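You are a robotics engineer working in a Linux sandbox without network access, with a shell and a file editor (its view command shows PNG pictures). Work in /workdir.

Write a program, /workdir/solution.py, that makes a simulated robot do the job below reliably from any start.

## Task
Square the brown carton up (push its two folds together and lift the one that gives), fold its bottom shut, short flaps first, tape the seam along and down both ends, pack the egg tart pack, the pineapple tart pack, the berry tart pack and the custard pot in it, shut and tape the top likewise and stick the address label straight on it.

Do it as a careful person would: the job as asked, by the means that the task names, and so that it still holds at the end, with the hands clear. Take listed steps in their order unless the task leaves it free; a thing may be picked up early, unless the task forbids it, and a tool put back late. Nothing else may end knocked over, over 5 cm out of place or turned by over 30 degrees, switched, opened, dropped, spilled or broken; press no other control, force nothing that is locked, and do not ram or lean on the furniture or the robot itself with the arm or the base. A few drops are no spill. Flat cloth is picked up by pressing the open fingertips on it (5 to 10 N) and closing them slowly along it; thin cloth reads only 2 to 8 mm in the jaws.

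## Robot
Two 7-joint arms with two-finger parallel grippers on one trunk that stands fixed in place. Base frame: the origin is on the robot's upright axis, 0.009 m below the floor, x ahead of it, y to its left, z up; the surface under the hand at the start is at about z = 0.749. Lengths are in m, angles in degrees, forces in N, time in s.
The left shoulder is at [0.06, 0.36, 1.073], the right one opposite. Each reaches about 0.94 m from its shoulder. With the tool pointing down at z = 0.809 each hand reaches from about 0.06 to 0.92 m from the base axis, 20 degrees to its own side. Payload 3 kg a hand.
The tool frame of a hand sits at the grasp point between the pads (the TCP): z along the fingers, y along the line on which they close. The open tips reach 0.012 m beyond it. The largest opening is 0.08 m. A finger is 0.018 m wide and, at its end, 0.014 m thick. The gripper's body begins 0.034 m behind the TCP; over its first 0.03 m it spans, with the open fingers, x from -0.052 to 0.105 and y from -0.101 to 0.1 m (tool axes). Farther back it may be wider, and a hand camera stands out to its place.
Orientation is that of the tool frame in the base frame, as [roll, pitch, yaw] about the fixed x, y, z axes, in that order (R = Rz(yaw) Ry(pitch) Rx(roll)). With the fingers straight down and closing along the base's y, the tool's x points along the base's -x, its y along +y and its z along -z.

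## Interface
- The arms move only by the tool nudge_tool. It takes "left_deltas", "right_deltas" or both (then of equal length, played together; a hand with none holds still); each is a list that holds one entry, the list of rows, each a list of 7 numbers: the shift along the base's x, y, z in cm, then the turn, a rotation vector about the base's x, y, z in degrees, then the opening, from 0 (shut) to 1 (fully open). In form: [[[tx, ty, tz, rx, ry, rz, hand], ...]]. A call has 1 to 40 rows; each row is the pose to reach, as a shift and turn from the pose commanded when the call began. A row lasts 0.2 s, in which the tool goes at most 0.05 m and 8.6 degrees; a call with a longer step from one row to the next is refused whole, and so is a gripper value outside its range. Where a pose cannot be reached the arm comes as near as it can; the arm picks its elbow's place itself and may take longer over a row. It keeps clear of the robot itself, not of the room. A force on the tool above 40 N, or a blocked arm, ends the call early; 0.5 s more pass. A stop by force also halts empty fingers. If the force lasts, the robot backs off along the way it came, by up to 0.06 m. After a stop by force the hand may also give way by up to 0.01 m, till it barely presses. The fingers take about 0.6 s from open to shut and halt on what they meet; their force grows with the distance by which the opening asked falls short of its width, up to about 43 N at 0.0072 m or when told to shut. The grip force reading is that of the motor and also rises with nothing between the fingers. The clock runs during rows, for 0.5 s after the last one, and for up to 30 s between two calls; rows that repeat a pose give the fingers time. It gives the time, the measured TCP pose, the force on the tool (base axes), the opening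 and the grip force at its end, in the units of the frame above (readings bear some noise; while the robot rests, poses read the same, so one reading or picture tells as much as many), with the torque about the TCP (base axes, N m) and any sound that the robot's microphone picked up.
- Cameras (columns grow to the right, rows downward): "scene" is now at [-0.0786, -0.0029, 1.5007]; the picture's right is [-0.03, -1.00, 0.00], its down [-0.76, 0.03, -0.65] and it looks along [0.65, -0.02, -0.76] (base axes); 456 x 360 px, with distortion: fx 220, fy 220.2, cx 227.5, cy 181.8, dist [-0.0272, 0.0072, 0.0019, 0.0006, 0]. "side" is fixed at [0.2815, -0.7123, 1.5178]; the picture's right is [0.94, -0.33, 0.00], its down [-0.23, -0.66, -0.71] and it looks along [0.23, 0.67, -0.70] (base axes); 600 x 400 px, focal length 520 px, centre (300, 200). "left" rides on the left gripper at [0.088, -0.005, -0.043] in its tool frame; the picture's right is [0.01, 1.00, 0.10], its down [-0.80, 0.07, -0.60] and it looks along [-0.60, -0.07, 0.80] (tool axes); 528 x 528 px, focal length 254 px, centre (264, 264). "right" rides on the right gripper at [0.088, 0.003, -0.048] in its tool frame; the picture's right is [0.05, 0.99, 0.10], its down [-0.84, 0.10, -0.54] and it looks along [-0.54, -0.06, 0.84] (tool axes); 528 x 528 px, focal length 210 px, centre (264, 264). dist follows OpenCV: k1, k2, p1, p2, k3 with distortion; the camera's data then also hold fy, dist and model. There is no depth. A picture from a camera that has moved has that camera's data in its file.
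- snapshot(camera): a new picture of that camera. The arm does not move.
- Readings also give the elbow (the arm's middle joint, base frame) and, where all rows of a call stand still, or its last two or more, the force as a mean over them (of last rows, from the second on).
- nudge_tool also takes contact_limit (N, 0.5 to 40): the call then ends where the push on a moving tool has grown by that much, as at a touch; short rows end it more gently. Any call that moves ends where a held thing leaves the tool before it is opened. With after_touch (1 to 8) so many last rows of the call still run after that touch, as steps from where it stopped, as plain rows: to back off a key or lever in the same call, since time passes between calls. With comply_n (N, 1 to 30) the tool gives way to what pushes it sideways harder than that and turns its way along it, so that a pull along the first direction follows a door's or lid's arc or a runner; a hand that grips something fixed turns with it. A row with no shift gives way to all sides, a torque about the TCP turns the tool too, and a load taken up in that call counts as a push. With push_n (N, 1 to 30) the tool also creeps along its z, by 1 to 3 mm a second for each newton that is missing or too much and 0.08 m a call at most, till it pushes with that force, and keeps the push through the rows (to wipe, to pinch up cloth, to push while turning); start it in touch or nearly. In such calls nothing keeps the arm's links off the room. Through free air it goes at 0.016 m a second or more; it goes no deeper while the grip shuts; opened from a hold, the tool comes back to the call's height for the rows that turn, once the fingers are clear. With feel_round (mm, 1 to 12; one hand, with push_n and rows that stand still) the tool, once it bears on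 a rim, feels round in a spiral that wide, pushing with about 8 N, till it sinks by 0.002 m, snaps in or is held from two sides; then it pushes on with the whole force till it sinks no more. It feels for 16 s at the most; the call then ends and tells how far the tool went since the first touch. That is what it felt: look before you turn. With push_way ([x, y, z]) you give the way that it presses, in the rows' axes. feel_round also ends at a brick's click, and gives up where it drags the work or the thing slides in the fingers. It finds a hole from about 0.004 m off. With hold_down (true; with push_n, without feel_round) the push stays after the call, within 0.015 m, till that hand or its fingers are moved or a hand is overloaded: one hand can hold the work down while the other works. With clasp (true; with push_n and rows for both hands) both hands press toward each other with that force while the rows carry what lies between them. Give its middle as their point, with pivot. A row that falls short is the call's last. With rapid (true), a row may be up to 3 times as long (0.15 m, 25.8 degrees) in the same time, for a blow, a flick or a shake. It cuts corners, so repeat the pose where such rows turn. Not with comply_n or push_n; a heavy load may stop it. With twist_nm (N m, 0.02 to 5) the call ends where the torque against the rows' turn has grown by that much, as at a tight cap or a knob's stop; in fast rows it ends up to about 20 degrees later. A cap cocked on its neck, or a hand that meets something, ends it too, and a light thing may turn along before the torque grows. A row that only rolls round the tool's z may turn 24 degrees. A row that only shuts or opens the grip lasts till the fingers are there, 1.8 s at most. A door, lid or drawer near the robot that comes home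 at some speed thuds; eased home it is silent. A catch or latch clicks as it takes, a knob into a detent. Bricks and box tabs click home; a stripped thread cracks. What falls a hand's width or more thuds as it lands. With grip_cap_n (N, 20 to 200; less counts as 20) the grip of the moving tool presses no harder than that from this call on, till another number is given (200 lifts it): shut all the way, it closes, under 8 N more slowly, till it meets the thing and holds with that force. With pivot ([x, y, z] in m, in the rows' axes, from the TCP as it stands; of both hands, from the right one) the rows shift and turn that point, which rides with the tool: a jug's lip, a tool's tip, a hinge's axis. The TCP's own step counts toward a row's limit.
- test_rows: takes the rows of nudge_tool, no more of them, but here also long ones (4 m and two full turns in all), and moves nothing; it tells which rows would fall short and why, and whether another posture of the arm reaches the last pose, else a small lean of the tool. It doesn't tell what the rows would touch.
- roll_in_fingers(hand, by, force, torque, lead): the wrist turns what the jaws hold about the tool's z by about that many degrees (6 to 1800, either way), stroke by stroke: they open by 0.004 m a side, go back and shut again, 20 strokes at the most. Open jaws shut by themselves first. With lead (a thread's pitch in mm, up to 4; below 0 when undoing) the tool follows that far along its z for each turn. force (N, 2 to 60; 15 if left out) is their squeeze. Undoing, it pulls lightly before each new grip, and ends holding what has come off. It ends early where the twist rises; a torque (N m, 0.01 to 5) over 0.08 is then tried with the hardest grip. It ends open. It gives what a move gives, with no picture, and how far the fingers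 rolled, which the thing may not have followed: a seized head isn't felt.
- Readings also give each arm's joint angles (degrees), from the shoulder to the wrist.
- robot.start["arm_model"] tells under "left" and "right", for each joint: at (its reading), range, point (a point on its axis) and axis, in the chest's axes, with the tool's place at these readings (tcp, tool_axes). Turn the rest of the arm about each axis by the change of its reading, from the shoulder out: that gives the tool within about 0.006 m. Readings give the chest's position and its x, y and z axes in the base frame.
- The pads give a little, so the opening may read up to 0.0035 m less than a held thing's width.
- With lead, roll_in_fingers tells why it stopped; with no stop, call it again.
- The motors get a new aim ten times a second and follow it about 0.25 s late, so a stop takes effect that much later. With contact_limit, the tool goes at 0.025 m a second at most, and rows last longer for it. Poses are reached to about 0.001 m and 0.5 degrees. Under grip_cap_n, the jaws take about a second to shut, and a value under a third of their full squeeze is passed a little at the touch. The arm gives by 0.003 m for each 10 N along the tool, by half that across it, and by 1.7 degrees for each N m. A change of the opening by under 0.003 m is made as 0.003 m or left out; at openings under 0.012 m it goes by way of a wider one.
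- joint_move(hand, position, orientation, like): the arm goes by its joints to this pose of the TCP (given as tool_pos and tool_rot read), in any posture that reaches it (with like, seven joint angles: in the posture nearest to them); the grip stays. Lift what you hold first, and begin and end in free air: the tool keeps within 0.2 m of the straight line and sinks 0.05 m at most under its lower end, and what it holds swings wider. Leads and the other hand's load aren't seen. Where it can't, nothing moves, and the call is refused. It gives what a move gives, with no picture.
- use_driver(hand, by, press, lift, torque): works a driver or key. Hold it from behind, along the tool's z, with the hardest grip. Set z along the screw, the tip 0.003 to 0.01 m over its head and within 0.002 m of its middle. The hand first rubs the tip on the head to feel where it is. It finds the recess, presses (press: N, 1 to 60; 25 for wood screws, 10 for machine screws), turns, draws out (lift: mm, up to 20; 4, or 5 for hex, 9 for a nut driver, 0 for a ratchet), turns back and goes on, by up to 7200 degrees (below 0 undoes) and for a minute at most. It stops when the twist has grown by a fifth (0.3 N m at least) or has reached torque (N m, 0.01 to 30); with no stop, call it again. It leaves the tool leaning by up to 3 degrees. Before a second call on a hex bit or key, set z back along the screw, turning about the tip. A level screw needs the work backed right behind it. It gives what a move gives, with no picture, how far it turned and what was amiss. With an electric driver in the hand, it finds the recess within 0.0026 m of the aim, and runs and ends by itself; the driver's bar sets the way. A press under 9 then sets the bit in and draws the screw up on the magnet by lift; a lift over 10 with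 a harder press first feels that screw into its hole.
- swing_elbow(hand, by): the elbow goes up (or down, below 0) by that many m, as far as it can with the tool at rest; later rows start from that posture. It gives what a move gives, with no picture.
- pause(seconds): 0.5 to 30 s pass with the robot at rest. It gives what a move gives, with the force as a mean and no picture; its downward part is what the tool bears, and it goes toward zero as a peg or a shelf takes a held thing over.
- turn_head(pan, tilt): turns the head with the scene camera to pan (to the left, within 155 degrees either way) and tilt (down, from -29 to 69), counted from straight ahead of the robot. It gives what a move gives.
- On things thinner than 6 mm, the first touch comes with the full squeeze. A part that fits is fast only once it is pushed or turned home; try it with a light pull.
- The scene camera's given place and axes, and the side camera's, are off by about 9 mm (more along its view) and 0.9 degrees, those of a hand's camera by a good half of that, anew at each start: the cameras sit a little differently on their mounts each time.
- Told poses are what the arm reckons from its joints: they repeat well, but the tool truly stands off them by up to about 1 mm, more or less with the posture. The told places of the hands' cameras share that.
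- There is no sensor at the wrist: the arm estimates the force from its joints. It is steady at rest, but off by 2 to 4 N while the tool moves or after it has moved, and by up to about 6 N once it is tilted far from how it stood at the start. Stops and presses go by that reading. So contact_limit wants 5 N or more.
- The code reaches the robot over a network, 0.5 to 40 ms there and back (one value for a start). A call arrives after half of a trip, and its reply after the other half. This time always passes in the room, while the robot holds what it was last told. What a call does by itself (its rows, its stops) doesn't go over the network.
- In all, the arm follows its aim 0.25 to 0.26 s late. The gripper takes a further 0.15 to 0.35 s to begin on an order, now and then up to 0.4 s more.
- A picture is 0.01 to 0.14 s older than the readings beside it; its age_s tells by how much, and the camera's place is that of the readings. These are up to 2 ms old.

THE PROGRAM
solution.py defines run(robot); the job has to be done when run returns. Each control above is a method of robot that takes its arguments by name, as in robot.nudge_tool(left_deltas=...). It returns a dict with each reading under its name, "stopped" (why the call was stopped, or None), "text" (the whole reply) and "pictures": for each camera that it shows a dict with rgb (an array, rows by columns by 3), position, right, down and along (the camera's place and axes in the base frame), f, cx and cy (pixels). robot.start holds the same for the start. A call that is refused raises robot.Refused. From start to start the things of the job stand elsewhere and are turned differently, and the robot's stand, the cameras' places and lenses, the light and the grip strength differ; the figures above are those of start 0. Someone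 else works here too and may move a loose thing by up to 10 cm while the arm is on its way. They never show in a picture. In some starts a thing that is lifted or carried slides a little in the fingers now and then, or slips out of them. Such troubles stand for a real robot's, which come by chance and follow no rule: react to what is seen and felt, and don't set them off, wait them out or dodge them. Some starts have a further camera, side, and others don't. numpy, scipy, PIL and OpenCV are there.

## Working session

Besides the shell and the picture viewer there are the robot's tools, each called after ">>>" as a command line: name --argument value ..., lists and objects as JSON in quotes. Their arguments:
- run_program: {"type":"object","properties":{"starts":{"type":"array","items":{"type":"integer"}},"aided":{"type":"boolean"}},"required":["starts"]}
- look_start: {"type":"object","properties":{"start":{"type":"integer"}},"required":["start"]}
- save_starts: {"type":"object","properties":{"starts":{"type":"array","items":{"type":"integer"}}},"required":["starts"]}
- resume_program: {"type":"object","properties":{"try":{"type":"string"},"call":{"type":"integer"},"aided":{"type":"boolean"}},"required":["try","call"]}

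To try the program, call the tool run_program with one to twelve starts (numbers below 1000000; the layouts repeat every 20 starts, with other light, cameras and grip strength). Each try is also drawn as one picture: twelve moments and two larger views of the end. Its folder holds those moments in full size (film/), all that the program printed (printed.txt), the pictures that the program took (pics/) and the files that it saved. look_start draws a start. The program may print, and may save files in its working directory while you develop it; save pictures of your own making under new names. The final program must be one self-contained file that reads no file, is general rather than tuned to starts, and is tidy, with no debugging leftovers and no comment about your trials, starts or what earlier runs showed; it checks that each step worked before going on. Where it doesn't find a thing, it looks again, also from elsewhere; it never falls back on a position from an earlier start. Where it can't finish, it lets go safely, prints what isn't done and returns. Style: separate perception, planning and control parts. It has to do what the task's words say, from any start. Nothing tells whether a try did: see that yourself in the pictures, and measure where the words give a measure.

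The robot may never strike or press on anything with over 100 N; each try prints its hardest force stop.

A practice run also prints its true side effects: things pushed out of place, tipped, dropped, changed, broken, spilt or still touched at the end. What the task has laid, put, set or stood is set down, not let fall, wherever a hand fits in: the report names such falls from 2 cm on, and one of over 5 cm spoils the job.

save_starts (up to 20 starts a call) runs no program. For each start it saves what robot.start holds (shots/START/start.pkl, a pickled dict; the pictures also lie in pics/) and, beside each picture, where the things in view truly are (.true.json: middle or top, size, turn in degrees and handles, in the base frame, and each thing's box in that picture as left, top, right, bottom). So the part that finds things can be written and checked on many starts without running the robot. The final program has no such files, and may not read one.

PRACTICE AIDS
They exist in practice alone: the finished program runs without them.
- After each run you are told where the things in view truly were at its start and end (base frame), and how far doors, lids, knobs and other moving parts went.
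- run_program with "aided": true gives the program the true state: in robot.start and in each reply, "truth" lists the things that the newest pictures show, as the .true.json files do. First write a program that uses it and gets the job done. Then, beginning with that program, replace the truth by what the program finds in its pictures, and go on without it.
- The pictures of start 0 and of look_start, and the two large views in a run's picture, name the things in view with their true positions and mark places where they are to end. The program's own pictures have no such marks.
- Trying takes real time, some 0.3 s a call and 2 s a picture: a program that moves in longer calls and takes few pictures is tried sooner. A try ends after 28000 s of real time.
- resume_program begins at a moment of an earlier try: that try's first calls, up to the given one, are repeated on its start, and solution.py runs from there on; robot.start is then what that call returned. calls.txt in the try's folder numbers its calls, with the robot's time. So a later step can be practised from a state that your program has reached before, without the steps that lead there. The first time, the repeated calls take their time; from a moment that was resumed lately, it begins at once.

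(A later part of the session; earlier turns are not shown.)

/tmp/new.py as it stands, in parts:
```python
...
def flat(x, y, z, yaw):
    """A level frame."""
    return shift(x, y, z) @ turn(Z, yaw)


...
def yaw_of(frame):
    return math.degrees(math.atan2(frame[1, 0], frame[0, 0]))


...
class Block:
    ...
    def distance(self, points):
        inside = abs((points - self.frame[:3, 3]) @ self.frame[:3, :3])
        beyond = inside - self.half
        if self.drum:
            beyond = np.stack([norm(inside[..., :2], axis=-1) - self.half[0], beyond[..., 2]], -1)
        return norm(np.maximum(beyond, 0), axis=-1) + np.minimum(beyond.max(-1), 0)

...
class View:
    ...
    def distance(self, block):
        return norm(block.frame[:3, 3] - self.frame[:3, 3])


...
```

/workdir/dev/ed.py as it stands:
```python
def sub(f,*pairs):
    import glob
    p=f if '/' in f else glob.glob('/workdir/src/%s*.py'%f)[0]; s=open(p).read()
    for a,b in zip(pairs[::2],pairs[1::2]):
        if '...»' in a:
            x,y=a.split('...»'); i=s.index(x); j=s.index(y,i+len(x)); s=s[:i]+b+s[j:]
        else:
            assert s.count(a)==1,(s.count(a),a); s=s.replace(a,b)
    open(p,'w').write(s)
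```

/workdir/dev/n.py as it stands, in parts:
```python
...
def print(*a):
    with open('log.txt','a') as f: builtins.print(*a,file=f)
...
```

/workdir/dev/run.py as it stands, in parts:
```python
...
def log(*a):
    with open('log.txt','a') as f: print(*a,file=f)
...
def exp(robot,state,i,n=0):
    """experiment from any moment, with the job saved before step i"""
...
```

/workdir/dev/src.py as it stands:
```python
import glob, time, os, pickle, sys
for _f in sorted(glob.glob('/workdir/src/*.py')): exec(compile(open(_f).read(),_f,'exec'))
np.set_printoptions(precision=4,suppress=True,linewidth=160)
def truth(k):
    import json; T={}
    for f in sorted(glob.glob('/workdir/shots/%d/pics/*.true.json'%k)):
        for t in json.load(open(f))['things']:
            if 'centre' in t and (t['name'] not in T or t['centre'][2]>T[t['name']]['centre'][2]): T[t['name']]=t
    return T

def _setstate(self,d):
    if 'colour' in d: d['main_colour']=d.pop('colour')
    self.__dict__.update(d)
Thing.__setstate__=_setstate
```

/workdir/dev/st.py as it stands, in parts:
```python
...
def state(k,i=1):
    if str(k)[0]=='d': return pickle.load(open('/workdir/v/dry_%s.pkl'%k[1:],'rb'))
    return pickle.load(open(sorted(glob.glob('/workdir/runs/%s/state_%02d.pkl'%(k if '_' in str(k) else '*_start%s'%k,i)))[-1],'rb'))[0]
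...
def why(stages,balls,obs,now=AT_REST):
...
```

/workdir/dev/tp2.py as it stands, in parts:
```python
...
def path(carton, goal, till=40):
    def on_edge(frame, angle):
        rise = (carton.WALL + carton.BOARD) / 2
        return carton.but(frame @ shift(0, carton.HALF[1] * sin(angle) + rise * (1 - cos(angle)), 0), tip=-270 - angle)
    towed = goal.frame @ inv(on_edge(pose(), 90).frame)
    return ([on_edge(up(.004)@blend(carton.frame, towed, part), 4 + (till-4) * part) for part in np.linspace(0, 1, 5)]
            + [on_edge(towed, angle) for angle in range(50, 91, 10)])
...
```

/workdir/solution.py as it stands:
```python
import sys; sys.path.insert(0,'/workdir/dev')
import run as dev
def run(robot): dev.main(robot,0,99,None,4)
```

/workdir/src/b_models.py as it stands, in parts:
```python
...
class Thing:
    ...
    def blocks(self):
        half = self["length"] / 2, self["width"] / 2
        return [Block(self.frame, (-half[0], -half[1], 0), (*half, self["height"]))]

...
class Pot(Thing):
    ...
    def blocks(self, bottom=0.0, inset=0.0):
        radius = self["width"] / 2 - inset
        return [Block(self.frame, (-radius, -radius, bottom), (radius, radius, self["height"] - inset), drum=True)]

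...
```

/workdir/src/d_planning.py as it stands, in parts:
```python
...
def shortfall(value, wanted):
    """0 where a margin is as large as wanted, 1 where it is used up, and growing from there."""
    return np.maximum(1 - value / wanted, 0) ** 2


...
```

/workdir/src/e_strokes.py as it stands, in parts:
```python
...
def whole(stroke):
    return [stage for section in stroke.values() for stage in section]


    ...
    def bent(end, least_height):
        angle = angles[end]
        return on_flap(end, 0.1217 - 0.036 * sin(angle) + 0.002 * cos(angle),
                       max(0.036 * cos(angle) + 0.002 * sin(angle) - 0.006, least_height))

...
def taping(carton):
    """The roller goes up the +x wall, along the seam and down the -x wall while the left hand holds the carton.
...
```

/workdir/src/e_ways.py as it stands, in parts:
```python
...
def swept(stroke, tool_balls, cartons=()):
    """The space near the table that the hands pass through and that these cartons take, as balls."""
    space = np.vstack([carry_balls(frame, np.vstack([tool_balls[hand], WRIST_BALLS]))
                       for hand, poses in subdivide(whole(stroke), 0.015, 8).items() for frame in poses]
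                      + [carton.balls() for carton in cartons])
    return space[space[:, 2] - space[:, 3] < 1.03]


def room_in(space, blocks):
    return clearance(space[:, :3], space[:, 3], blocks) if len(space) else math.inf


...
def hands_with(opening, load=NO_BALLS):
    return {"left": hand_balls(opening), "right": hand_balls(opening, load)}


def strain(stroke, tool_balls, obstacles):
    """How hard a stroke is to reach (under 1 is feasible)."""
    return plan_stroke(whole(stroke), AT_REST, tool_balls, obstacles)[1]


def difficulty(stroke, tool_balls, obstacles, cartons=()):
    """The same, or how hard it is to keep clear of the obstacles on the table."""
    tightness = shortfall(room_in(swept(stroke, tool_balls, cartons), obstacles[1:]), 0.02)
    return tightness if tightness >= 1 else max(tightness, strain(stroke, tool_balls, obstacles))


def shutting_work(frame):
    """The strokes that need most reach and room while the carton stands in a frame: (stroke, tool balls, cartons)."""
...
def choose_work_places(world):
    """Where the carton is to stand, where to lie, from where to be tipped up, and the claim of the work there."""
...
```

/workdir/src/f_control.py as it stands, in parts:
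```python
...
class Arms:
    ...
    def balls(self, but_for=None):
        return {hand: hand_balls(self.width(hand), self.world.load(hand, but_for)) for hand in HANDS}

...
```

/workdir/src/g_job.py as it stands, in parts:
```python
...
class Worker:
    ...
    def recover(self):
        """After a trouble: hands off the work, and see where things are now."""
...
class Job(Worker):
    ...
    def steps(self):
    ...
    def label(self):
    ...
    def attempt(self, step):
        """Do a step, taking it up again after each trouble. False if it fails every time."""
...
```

```bash
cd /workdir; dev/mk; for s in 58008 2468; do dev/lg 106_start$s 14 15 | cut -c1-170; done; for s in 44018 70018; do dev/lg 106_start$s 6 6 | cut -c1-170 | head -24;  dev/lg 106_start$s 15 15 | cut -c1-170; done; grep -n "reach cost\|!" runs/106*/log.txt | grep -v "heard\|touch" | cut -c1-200
```

```text
unused run
unused local __getitem__ measure
2344 lines; over 130: []
== 14 fold the short flaps at the top @489 t778 (1300s)
 still#497 carton 0.71 off 1 err -0.8,1.0,0.5 
 .498 near L[0,-1,0] w80.0 R[0,3,1] w80.0 ktf-51 ftf-50 
 .499 bend L[0,0,6] w80.0 R[1,0,6] w80.0 ltf119 rtf104 
 .500 wait(7) L[0,-1,5] w80.0 R[1,0,5] w80.0 ltf119 rtf104 
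 .501 leave L[0,-1,-3] w80.0 R[0,0,2] w80.0 ktf-51 ftf-50 ltf71 rtf61 
 see#507 carton rls 0.81 moved 1 err -1.1,0.4,0.6 
== 15 fold the long flaps at the top @511 t810 (1350s)
 still#519 carton 0.75 off 3 err -1.1,0.4,0.6 
 .520 near] + [first L[3,1,3] w0.0 R[1,0,1] w80.0 ktf-51 ftf38 ltf87 rtf85 
 .521 grip({right: 0}) R[1,0,1] w0.0 ktf-51 ftf38 ltf87 rtf85 
 .522 half R[-3,0,4] w0.0 ktf40 ftf39 ltf87 rtf87 
 .523 bend L[1,1,8] w0.0 R[-1,3,9] w0.0 
 .524 wait(6) L[1,1,8] w0.0 R[0,3,9] w0.0 
 .525 leave L[0,-1,-2] w0.1 R[2,0,0] w0.0 ktf51 ftf52 ltf88 rtf88 
 see#533 carton rls 0.91 moved 2 err -0.9,0.4,-0.0 top+y=52.1 top-y=50.2 
== 14 fold the short flaps at the top @516 t815 (1335s)
 still#524 carton 0.67 off 2 err -1.2,0.1,0.1 
 .525 near L[-1,2,1] w79.9 R[-2,0,0] w79.9 ktf-51 ftf-51 
 .526 bend L[-2,3,7] w79.9 R[-2,-3,4] w79.9 ltf118 rtf105 
 .527 wait(7) L[-2,2,7] w79.9 R[-1,-2,4] w79.9 ltf118 rtf105 
 .528 leave L[0,0,1] w79.9 R[-1,0,1] w79.9 ktf-51 ftf-51 ltf70 rtf62 
 see#534 carton rls 0.76 moved 2 err -3.5,-0.2,0.2 
== 15 fold the long flaps at the top @538 t848 (1385s)
 still#547 carton 0.67 off 3 err -3.5,-0.2,0.2 
 .548 near] + [first L[2,2,5] w0.0 R[-1,0,1] w79.9 ktf-51 ftf38 ltf86 rtf85 
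 .549 grip({right: 0}) R[-1,0,1] w0.0 ktf-51 ftf38 ltf86 rtf85 
 .550 half R[-6,0,3] w0.0 ktf40 ftf38 ltf86 rtf87 
 .551 bend L[-2,1,8] w0.0 R[-2,2,8] w0.0 
 .552 wait(6) L[-2,1,8] w0.0 R[-2,2,8] w0.0 
 .553 leave L[1,1,0] w0.0 R[-2,1,-1] w0.0 ktf51 ftf52 ltf88 rtf88 
 see#560 carton rls 0.90 moved 2 err -1.9,-0.2,0.1 top+y=52.2 top-y=52.5 
== 6 tape the bottom @206 t354 (606s)
 still#211 tape gun 0.76 off 0 err -1.3,-0.2,-0.6 
 .212 feel_way([near]) R[-2,0,-1] w50.0 fbf52 rbf88 
 still#214 tape gun 0.48 off 1 err -1.3,-0.2,-0.6 
 .215 expect(not touch(*[down],limit=10 R[-1,-1,-2] w50.0 fbf52 rbf88 
 still#217 tape gun 0.55 off 1 err -1.3,-0.2,-0.6 
 .218 grip({hand: 0},grip_cap_n=200) R[-1,0,-2] w21.9g23 fbf52 rbf88 
 .219 leave R[-1,-1,-4] w21.9g23 kbf52 fbf52 rbf88 
 reach cost 0.95
 still#231 carton 0.74 off 1 err -0.5,1.1,0.0 
 .232 hold L[0,1,12] w66.6 R[-1,-3,-4] w21.9g23 
 .233 near R[0,-1,-6] w21.9g23 
 .234 first end R[0,-4,-2] w22.3g23 !'rip,rip'}
 .235 tack R[-1,-4,4] w21.9g23 !'rip,rip'}
 .236 make way L[1,0,0] w67.7 
 .237 seam R[-2,-2,2] w22.3g23 !'rip,rip,rip,rip'}
 .238 come back L[0,0,-1] w19.6 
 .239 hold again L[-3,3,13] w19.6 
 .240 edge R[-1,-2,-4] w21.9g23 !'rip'}
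 .241 last end R[-3,4,-3] w22.8g23 !'rip'}
 .242 stage R[-1,-1,-5] w23.0g23 
 .243 stage R[-2,1,-5] w23.0g23 
 .244 stage R[0,-2,-4] w23.0g23 
 .245 stage R[-1,-1,-5] w23.0g23 
== 15 fold the long flaps at the top @550 t875 (1455s)
 still#559 carton 0.66 off 4 err -0.6,2.2,0.1 
 .560 near] + [first L[3,2,4] w0.0 R[0,1,0] w80.1 ktf-50 ftf34 ltf86 rtf85 
 .561 grip({right: 0}) R[0,1,-1] w0.5 ktf-50 ftf34 ltf86 rtf85 
 .562 half R[-4,-2,2] w0.3 ktf42 ftf35 ltf86 rtf87 
 .563 bend L[-1,-3,8] w0.0 R[-4,1,8] w0.0 
 .564 wait(6) L[-1,-3,6] w0.0 R[-3,1,8] w0.0 
 .565 leave L[0,-1,0] w0.0 R[-2,0,-2] w0.5 ktf52 ftf51 ltf88 rtf88 
 see#574 carton rls 0.92 moved 11 err -0.5,0.8,0.0 top+y=51.7 top-y=54 
== 6 tape the bottom @206 t359 (623s)
 still#212 tape gun 0.76 off 0 err -0.0,0.0,-0.6 
 .213 feel_way([near]) R[0,-1,2] w43.9 fbf52 
 still#215 tape gun 0.43 off 2 err -0.0,0.0,-0.6 
 .216 expect(not touch(*[down],limit=10 R[0,-1,2] w43.9 fbf52 
 still#218 tape gun 0.57 off 2 err -0.0,0.0,-0.6 
 .219 grip({hand: 0},grip_cap_n=200) R[0,-1,5] w22.1g27 fbf52 
 .220 leave R[-1,1,-4] w22.1g27 kbf52 fbf52 
 reach cost 0.89
 still#232 carton 0.69 off 1 err 0.6,0.7,-0.1 
 .233 hold L[0,0,13] w66.9 R[-2,-2,-4] w22.1g28 
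 .234 near R[-2,0,-3] w22.1g27 
 .235 first end R[0,-4,0] w22.3g27 !'rip,rip'}
 .236 tack R[0,-2,8] w22.1g27 !'rip'}
 .237 make way L[-2,0,-1] w67.9 
 .238 seam R[-1,-1,3] w22.3g27 !'rip,rip,rip,rip'}
 .239 come back L[0,-2,1] w20.0 
 .240 hold again L[-4,3,13] w19.8 
 .241 edge R[-2,0,-5] w22.1g27 !'rip,rip'}
 .242 last end R[-4,6,-3] w22.8g27 !'rip'}
 .243 stage R[-2,1,-3] w23.0g27 
 .244 stage R[-2,2,-3] w22.8g27 
 .245 stage R[-1,-1,-2] w22.8g27 
 .246 stage R[-2,2,-3] w22.8g27 
== 15 fold the long flaps at the top @551 t887 (1507s)
 still#560 carton 0.76 off 3 err -0.4,2.3,0.3 
 .561 near] + [first L[3,-1,6] w0.0 R[-1,-1,1] w79.8 ktf-51 ftf36 ltf87 rtf85 
 .562 grip({right: 0}) R[0,-1,1] w0.0 ktf-51 ftf36 ltf87 rtf85 
 .563 half R[-3,-3,3] w0.0 ktf42 ftf37 ltf86 rtf87 
 .564 bend L[0,-3,9] w0.0 R[-5,-3,10] w0.0 
 .565 wait(6) L[0,-3,9] w0.0 R[-5,-2,10] w0.0 
 .566 leave L[0,-3,0] w0.0 R[2,-1,-1] w0.0 ktf52 ftf52 ltf88 rtf88 
 see#575 carton rls 0.91 moved 2 err -0.3,1.1,0.1 top+y=51.5 top-y=53 
runs/106_start2468/log.txt:97: reach cost 0.55
runs/106_start2468/log.txt:234: still#465 berry tar 0.36 off 41 err -1.0,-1.3,0.1 ! NO
runs/106_start2468/log.txt:235:!! Trouble: the berry tart pack has been moved. 
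runs/106_start44018/log.txt:96: reach cost 0.95
runs/106_start44018/log.txt:136:  ! refused joint_move it found no way there; nothing moved right [-60.5, 59.7, 118.7, 165.0, -68.4, 92.6, -27.3] [-53.  54. 100. 166. -82.  83. -20.]
runs/106_start44018/log.txt:167:  ! refused joint_move it found no way there; nothing moved right [28.1, -7.8, -23.2, 145.7, 40.2, 102.3, -52.2] [ 57.   8. -67. 155.  73. 137. -57.]
runs/106_start44018/log.txt:290:  ! refused joint_move it found no way there; nothing moved right [70.7, -40.8, -42.8, 140.8, -27.8, 73.4, -18.8] [127. -53. -79. 166. -81.  83. -20.]
runs/106_start44018/log.txt:291:  ! refused joint_move it found no way there; nothing moved right [95.7, -43.0, -58.5, 153.9, -51.6, 74.9, -21.5] [127. -53. -79. 166. -81.  83. -20.]
runs/106_start44018/log.txt:292:  ! refused joint_move it found no way there; nothing moved right [108.6, -43.5, -66.3, 160.5, -63.6, 74.9, -22.7] [127. -53. -79. 166. -81.  83. -20.]
runs/106_start44018/log.txt:302: reach cost 0.86
runs/106_start44018/log.txt:322:  ! refused joint_move it found no way there; nothing moved right [-11.8, 38.7, 98.0, 126.4, -110.3, 91.7, 66.6] [-53.  51. 101. 166. -81.  81. -20.]
runs/106_start44018/log.txt:323:  ! refused joint_move it found no way there; nothing moved right [-32.9, 42.8, 99.4, 146.4, -94.4, 84.5, 23.8] [-53.  51. 101. 166. -81.  81. -20.]
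runs/106_start44018/log.txt:324:  ! refused joint_move it found no way there; nothing moved right [-43.5, 45.7, 100.4, 156.4, -86.8, 81.5, 1.6] [-53.  51. 101. 166. -81.  81. -20.]
runs/106_start44018/log.txt:325:  ! refused joint_move it found no way there; nothing moved right [-48.9, 47.4, 101.0, 161.4, -83.1, 80.0, -9.4] [-53.  51. 101. 166. -81.  81. -20.]
runs/106_start44018/log.txt:384:  ! refused joint_move it found no way there; nothing moved right [24.2, -25.6, 1.1, 143.2, 0.5, 62.3, -38.2] [126. -50. -78. 167. -79.  80. -20.]
runs/106_start44018/log.txt:385:  ! refused joint_move it found no way there; nothing moved right [71.8, -36.7, -35.6, 155.3, -37.9, 69.6, -30.5] [126. -50. -78. 167. -79.  80. -20.]
runs/106_start44018/log.txt:386:  ! refused joint_move it found no way there; nothing moved right [95.5, -40.2, -53.7, 161.3, -56.4, 71.6, -27.0] [126. -50. -78. 167. -79.  80. -20.]
runs/106_start44018/log.txt:387:  ! refused joint_move it found no way there; nothing moved right [107.9, -41.0, -63.1, 164.2, -65.6, 72.0, -24.8] [126. -50. -78. 167. -79.  80. -20.]
runs/106_start58008/log.txt:96: reach cost 0.55
runs/106_start58008/log.txt:272: reach cost 0.55
runs/106_start70018/log.txt:96: reach cost 0.89
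runs/106_start70018/log.txt:135:  ! refused joint_move it found no way there; nothing moved right [-60.5, 59.6, 118.3, 164.8, -68.4, 92.4, -27.4] [-53.  53. 100. 166. -82.  83. -20.]
runs/106_start70018/log.txt:167:  ! refused joint_move it found no way there; nothing moved right [28.8, -7.7, -24.0, 146.0, 40.2, 102.5, -52.3] [ 57.   9. -67. 155.  73. 138. -57.]
runs/106_start70018/log.txt:290:  ! refused joint_move it found no way there; nothing moved right [71.3, -40.4, -43.5, 140.3, -27.7, 73.6, -19.2] [127. -52. -79. 166. -81.  82. -20.]
runs/106_start70018/log.txt:291:  ! refused joint_move it found no way there; nothing moved right [95.9, -42.7, -58.8, 153.7, -51.5, 74.7, -21.9] [127. -52. -79. 166. -81.  82. -20.]
runs/106_start70018/log.txt:292:  ! refused joint_move it found no way there; nothing moved right [108.5, -43.2, -66.5, 160.4, -63.8, 74.2, -22.7] [127. -52. -79. 166. -81.  82. -20.]
runs/106_start70018/log.txt:302: reach cost 0.93
runs/106_start70018/log.txt:321:  ! refused joint_move it found no way there; nothing moved right [-9.0, 42.0, 96.1, 123.9, -112.3, 94.9, 65.3] [-53.  51. 101. 166. -80.  80. -20.]
runs/106_start70018/log.txt:322:  ! refused joint_move it found no way there; nothing moved right [-31.6, 43.9, 98.4, 145.0, -95.3, 85.3, 22.9] [-53.  51. 101. 166. -80.  80. -20.]
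runs/106_start70018/log.txt:323:  ! refused joint_move it found no way there; nothing moved right [-42.7, 46.4, 99.7, 155.7, -87.5, 82.0, 1.3] [-53.  51. 101. 166. -80.  80. -20.]
runs/106_start70018/log.txt:324:  ! refused joint_move it found no way there; nothing moved right [-48.0, 48.0, 100.4, 160.9, -83.6, 80.8, -9.6] [-53.  51. 101. 166. -80.  80. -20.]
runs/106_start70018/log.txt:353:  ! refused joint_move it found no way there; nothing moved right [-48.3, 6.2, 66.7, 116.5, -60.3, 85.1, -62.0] [-54.  49. 102. 166. -79.  79. -20.]
runs/106_start70018/log.txt:354:  ! refused joint_move it found no way there; nothing moved right [-50.0, 24.9, 83.1, 141.5, -68.2, 80.2, -41.6] [-54.  49. 102. 166. -79.  79. -20.]
runs/106_start70018/log.txt:355:  ! refused joint_move it found no way there; nothing moved right [-51.8, 35.9, 92.5, 153.8, -73.1, 78.8, -30.9] [-54.  49. 102. 166. -79.  79. -20.]
runs/106_start70018/log.txt:383: still#722 carton 0.63 off 14 err -0.1,0.3,0.3 ! NO
```

```bash
cd /workdir/dev; cat > t18.py <<'E'
from st import *
B=hands_with(0.068, Gun().but(inv(GUN_GRIP)).balls())
for r in ('106_start44018','106_start70018'):
  for i in (4,5,6,10,14,15,16):
    job=state(r,i); W=job.world; c=W.carton; d=inv(job.work_place)@c.frame
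    print(r[9:],i,'W',(1000*(inv(WORK_PLACE)@job.work_place)[:2,3]).round(),'off',(1000*d[:2,3]).round(),'%.1f'%yaw_of(d),why(whole(taping(c)),B,W.fixed) if i in(6,16) else '')
  c=state(r,6).world.carton
  print('nominal',why(whole(taping(c.but(job.work_place))),B,W.fixed))
W=state('106_start44018',1).world
for x,y in ((0,-.06),(.015,-.06),(0,-.04),(-.015,-.04),(-.015,-.06),(-.03,-.04),(-.03,-.02),(-.045,-.02),(-.045,0)):
  for yaw in (0,-8):
    f=up(W.height)@WORK_PLACE@flat(x,y,0,yaw)
    print(x,y,yaw,['%.2f/%.2f'%(shortfall(room_in(swept(s,b,c),(W.fixed+W.label.blocks())[1:]),.02),strain(s,b,W.fixed)) for s,b,c in shutting_work(f)])
E
python3 t18.py
```

```text
44018 4 W [-15. -40.] off [1. 0.] 0.1 
44018 5 W [-15. -40.] off [-0.  0.] 0.1 
44018 6 W [-15. -40.] off [-1.  0.] 1.0 0.92 l[j6=15@3/73 link136 col192 miss1] r[j2=78@11/73 link138 col17 miss0] gap15@49
44018 10 W [-15. -40.] off [0. 1.] 0.4 
44018 14 W [-15. -40.] off [-1. -2.] -0.4 
44018 15 W [-15. -40.] off [-1. -2.] -0.3 
44018 16 W [-15. -40.] off [-3. -5.] 2.4 0.85 l[j6=3@3/73 link129 col188 miss1] r[j5=-145@10/73 link126 col22 miss0] gap8@58
nominal 0.88 l[j6=16@3/73 link141 col194 miss1] r[j2=79@11/73 link143 col13 miss0] gap2@49
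70018 4 W [-15. -40.] off [1. 0.] 0.2 
70018 5 W [-15. -40.] off [1. 0.] 0.4 
70018 6 W [-15. -40.] off [1. 1.] 1.0 0.86 l[j6=15@3/73 link135 col193 miss1] r[j2=77@11/73 link140 col19 miss0] gap15@49
70018 10 W [-15. -40.] off [1. 2.] -0.1 
70018 14 W [-15. -40.] off [ 0. -1.] -0.1 
70018 15 W [-15. -40.] off [-1. -0.] -0.0 
70018 16 W [-15. -40.] off [-0. -2.] 0.1 0.91 l[j6=2@3/73 link188 col161 miss0] r[j5=-146@10/73 link141 col14 miss0] gap22@48
nominal 0.88 l[j6=16@3/73 link141 col194 miss1] r[j2=79@11/73 link143 col13 miss0] gap2@49
0 -0.06 0 ['0.93/0.78', '0.00/1.10', '0.00/0.72', '0.00/0.22', '0.00/0.61']
0 -0.06 -8 ['0.98/0.15', '0.00/1.12', '0.00/1.08', '0.12/0.23', '0.55/0.80']
0.015 -0.06 0 ['1.05/0.80', '0.00/0.68', '0.00/0.56', '0.01/0.22', '0.09/0.54']
0.015 -0.06 -8 ['1.01/0.16', '0.00/0.83', '0.00/0.70', '0.42/0.23', '1.07/0.80']
0 -0.04 0 ['0.98/0.55', '0.00/0.95', '0.00/0.66', '0.14/0.22', '0.44/0.38']
0 -0.04 -8 ['1.05/0.14', '0.00/1.00', '0.00/0.91', '1.25/0.23', '2.36/0.48']
-0.015 -0.04 0 ['0.38/0.48', '0.00/0.88', '0.00/0.90', '0.01/0.22', '0.15/0.40']
-0.015 -0.04 -8 ['0.77/0.14', '0.00/1.49', '0.00/1.42', '0.60/0.23', '1.38/0.47']
-0.015 -0.06 0 ['0.32/0.72', '0.00/0.89', '0.00/0.86', '0.00/0.22', '0.00/0.62']
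-0.015 -0.06 -8 ['0.67/0.16', '0.00/1.70', '0.00/1.67', '0.00/0.22', '0.20/0.84']
-0.03 -0.04 0 ['0.32/0.42', '0.00/1.42', '0.00/1.35', '0.00/0.22', '0.00/0.38']
-0.03 -0.04 -8 ['0.32/0.16', '0.00/2.12', '0.00/2.09', '0.12/0.23', '0.59/0.47']
-0.03 -0.02 0 ['0.32/0.27', '0.00/1.40', '0.00/1.35', '0.34/0.22', '0.66/0.31']
-0.03 -0.02 -8 ['0.32/0.14', '0.00/1.70', '0.00/1.66', '1.25/0.23', '2.18/0.33']
-0.045 -0.02 0 ['0.21/0.38', '0.00/2.03', '0.00/2.02', '0.08/0.22', '0.29/0.30']
-0.045 -0.02 -8 ['0.29/0.15', '0.00/2.34', '0.00/2.33', '0.69/0.23', '1.46/0.31']
-0.045 0 0 ['1.66/0.24', '0.02/1.95', '0.00/1.87', '0.82/0.22', '1.44/0.44']
-0.045 0 -8 ['0.31/0.15', '0.00/1.74', '0.06/1.72', '2.67/0.23', '3.89/0.48']
```

```bash
cd /workdir/dev; export OMP_NUM_THREADS=1 OPENBLAS_NUM_THREADS=1; cat > t18.py <<'E'
from st import *
import sys
W=state('106_start44018',1).world
yaw=float(sys.argv[1]); out=[]
for x,y in ((0,-.06),(0,-.04),(0,-.02),(.015,-.02),(.015,-.04),(-.008,-.04),(-.015,-.04),(-.015,-.02),(0,0)):
    f=up(W.height)@WORK_PLACE@flat(x,y,0,yaw); O=W.fixed+W.label.blocks()
    s,b,c=shutting_work(f)[0]
    rooms={k:[round(1000*room_in(swept({k:v},b),[o])) for o in O[1:]] for k,v in s.items()}
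    out.append('%s %s %s %s %s'%(x,y,yaw,' '.join('%.2f/%.2f'%(shortfall(room_in(swept(s,b,c),O[1:]),.02),strain(s,b,W.fixed)) for s,b,c in shutting_work(f)),{k:(min(v),1+int(np.argmin(v))) for k,v in rooms.items()}))
print(len(W.fixed),'\n'+'\n'.join(out))
E
(python3 t18.py 0 > /tmp/a; python3 t18.py 10 >/tmp/c) & python3 t18.py 5 > /tmp/b; wait; cat /tmp/a /tmp/b /tmp/c
```

```text
4 
0 -0.06 0.0 0.93/0.78 0.00/1.10 0.00/0.72 0.00/0.22 0.00/0.61 {'first': (1, 2), 'second': (73, 4)}
0 -0.04 0.0 0.98/0.55 0.00/0.95 0.00/0.66 0.14/0.22 0.44/0.38 {'first': (0, 2), 'second': (58, 4)}
0 -0.02 0.0 1.02/0.37 0.05/0.62 0.03/0.58 1.36/0.22 1.84/0.32 {'first': (0, 2), 'second': (46, 4)}
0.015 -0.02 0.0 1.05/0.42 0.30/0.57 0.20/0.56 2.13/0.22 2.64/0.33 {'first': (-1, 2), 'second': (41, 4)}
0.015 -0.04 0.0 1.05/0.61 0.00/0.58 0.00/0.52 0.60/0.22 0.98/0.35 {'first': (-1, 2), 'second': (54, 4)}
-0.008 -0.04 0.0 0.69/0.51 0.00/0.74 0.00/0.76 0.06/0.22 0.28/0.37 {'first': (3, 2), 'second': (61, 4)}
-0.015 -0.04 0.0 0.38/0.48 0.00/0.88 0.00/0.90 0.01/0.22 0.15/0.40 {'first': (8, 2), 'second': (63, 4)}
-0.015 -0.02 0.0 0.46/0.32 0.00/0.87 0.00/0.87 0.77/0.22 1.18/0.31 {'first': (6, 2), 'second': (49, 4)}
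0 0 0.0 1.04/0.26 1.24/0.61 0.69/0.58 3.67/0.22 4.64/0.31 {'first': (0, 2), 'second': (38, 4)}
4 
0 -0.06 5.0 0.61/1.18 0.00/0.59 0.00/0.69 0.00/0.21 0.00/0.44 {'first': (4, 2), 'second': (57, 4)}
0 -0.04 5.0 0.69/1.00 0.00/0.52 0.00/0.60 0.00/0.21 0.01/0.32 {'first': (3, 2), 'second': (44, 4)}
0 -0.02 5.0 0.87/0.87 0.23/0.49 0.00/0.56 0.55/0.21 0.72/0.30 {'first': (1, 3), 'second': (36, 4)}
0.015 -0.02 5.0 1.05/0.93 0.66/0.49 0.15/0.55 1.06/0.21 1.25/0.31 {'first': (-1, 2), 'second': (32, 4)}
0.015 -0.04 5.0 1.05/1.08 0.00/0.51 0.00/0.58 0.07/0.21 0.21/0.31 {'first': (-1, 2), 'second': (40, 4)}
-0.008 -0.04 5.0 0.34/0.95 0.00/0.56 0.00/0.73 0.00/0.21 0.00/0.32 {'first': (8, 2), 'second': (46, 4)}
-0.015 -0.04 5.0 0.32/0.92 0.00/0.68 0.00/0.83 0.00/0.21 0.00/0.33 {'first': (9, 2), 'second': (46, 4)}
-0.015 -0.02 5.0 1.33/0.82 0.02/0.74 0.00/0.71 0.19/0.21 0.33/0.31 {'first': (-3, 3), 'second': (35, 4)}
0 0 5.0 2.65/0.78 1.90/0.70 0.52/0.53 2.31/0.21 2.41/0.30 {'first': (-13, 3), 'second': (29, 4)}
4 
0 -0.06 10.0 0.32/1.92 0.00/0.74 0.00/0.60 0.00/0.21 0.00/0.34 {'first': (9, 2), 'second': (43, 4)}
0 -0.04 10.0 0.96/1.71 0.00/0.53 0.00/0.61 0.00/0.21 0.00/0.31 {'first': (0, 3), 'second': (33, 4)}
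0 -0.02 10.0 3.60/1.47 0.49/0.45 0.00/0.61 0.49/0.21 0.06/0.30 {'first': (-18, 3), 'second': (28, 4)}
0.015 -0.02 10.0 1.92/1.58 1.05/0.45 0.01/0.61 1.05/0.21 0.29/0.30 {'first': (-8, 3), 'second': (28, 4)}
0.015 -0.04 10.0 0.89/1.80 0.02/0.55 0.00/0.61 0.02/0.21 0.00/0.30 {'first': (1, 2), 'second': (32, 4)}
-0.008 -0.04 10.0 1.10/1.65 0.00/0.51 0.00/0.61 0.00/0.21 0.00/0.31 {'first': (-1, 3), 'second': (33, 4)}
-0.015 -0.04 10.0 1.21/1.59 0.00/0.52 0.00/0.61 0.00/0.21 0.00/0.31 {'first': (-2, 3), 'second': (33, 4)}
-0.015 -0.02 10.0 4.19/1.34 0.14/0.48 0.00/0.60 0.14/0.21 0.00/0.30 {'first': (-21, 3), 'second': (28, 4)}
0 0 10.0 5.76/1.25 2.40/0.46 0.36/0.59 2.40/0.21 0.99/0.30 {'first': (-28, 3), 'second': (27, 4)}
```

```bash
cd /workdir/dev; export OMP_NUM_THREADS=1 OPENBLAS_NUM_THREADS=1; cp -r ../src ../bak/src_106; python3 - <<'E'
from ed import sub
sub('e_ways',
'''def easiest_place(world, work_in, near, yaws=(0,)):...»def choose_work_places''',
'''def easiest_of(world, work_in, near, *offsets):
    """The cost and the frame, set off from a given one in x, y and yaw, in which some work is easy enough, or easiest."""
    best = math.inf, near
    for x, y, yaw in sorted(itertools.product(*offsets), key=lambda option: norm(np.array(option) * (1, 1, 0.002))):
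        frame = near @ flat(x, y, 0, yaw)
        cost = shortfall(-world.table.distance(at(frame, 0, 0, -0.3)) - 0.08, 0.06)
        for stroke, balls, cartons in work_in(frame):
            if cost < best[0]:
                cost = max(cost, difficulty(stroke, balls, world.fixed + world.label.blocks(), cartons))
        if cost < best[0] - 0.03:
            best = cost, frame
        if cost < 0.55:
            break
    return best


def easiest_place(world, work_in, near, yaws=(0,)):
    """A frame for some work, close to a given one. Where room is short, a finer search follows the coarse one."""
    cost, frame = easiest_of(world, work_in, near, (0, 0.015, -0.015, -0.03), (0, -0.02, 0.02, -0.04, -0.06), yaws)
    if cost > 0.75:
        _, frame = easiest_of(world, work_in, frame, (0, 0.007, -0.007), (0, 0.01, -0.01), (0, 2, -2))
    return frame


''')
E
cat > places.py <<'E'
from st import *
import src,sys
e0=src.easiest_of; log=[]
def e(w,wi,near,*o):
    t=time.time(); r=e0(w,wi,near,*o); d=inv(near)@r[1]; log.append('%s%.2f(%.0f,%.0f,%.0f;%ds)'%('->'*(len(o[0])==3),r[0],*1000*d[:2,3],yaw_of(d),time.time()-t)); return r
src.easiest_of=e
for k in sys.argv[1:]:
    W=state(k,1).world; vars(W).setdefault('doubtful',[]); log.clear(); src.choose_work_places(W); print(k,*log,flush=True)
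E
(python3 places.py 44018 38 40 41 42 43 44 25 46 47 58008 & python3 places.py 70018 49 30 51 52 13 54 35 56 37 59; wait)
```

```text
70018 0.90(-15,-40,0;13s) ->0.76(7,0,0;16s) 0.72(-15,0,-20;10s) 0.50(15,20,10;1s)
44018 0.90(-15,-40,0;13s) ->0.69(7,10,2;17s) 0.60(-15,-20,-20;9s) 0.50(0,20,10;1s)
49 0.58(15,-20,0;14s) 0.45(-15,0,0;0s) 0.16(0,0,0;0s)
30 0.60(0,-0,0;13s) 0.43(0,0,0;0s) 0.26(0,0,0;0s)
38 0.92(0,-60,0;14s) ->0.83(-7,10,2;15s) 0.63(-15,0,-20;11s) 0.50(0,20,10;1s)
51 0.55(15,-40,0;16s) 0.49(0,0,0;0s) 0.27(0,0,0;0s)
52 0.59(15,0,0;18s) 0.32(0,-0,0;0s) 0.26(0,-0,0;0s)
13 0.57(15,0,0;13s) 0.30(0,-0,0;0s) 0.14(0,-0,0;0s)
40 0.78(0,-60,0;12s) ->0.78(0,0,0;12s) 0.57(0,0,-20;16s) 0.51(15,20,10;1s)
54 0.57(15,-20,0;13s) 0.47(0,0,0;0s) 0.26(0,0,0;0s)
41 0.60(0,-0,0;15s) 0.36(-15,0,-10;2s) 0.23(0,0,0;0s)
35 0.59(0,-0,0;16s) 0.26(0,0,-10;1s) 0.18(0,0,0;0s)
42 0.58(15,0,0;16s) 0.55(-15,0,0;0s) 0.13(0,0,0;0s)
56 0.57(15,0,0;13s) 0.41(-30,-20,-20;8s) 0.42(0,0,10;0s)
43 0.59(0,-0,0;14s) 0.35(0,0,0;0s) 0.15(0,0,0;0s)
44 0.59(15,-20,0;11s) 0.48(0,0,-10;0s) 0.23(0,0,0;0s)
37 0.58(15,0,0;15s) 0.31(0,-0,0;0s) 0.25(0,-0,0;0s)
59 0.58(15,0,0;10s) 0.32(0,-0,0;0s) 0.25(0,-0,0;0s)
25 0.60(15,-40,0;12s) 0.97(0,0,-10;15s) ->0.97(0,-0,0;8s) 0.53(0,-0,0;0s)
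46 0.56(15,-20,0;16s) 0.51(0,0,0;0s) 0.26(0,0,0;0s)
47 0.57(15,-20,0;14s) 0.47(0,0,0;0s) 0.26(0,0,0;0s)
58008 0.59(15,0,0;16s) 0.42(0,-20,-10;2s) 0.24(0,0,0;0s)
```

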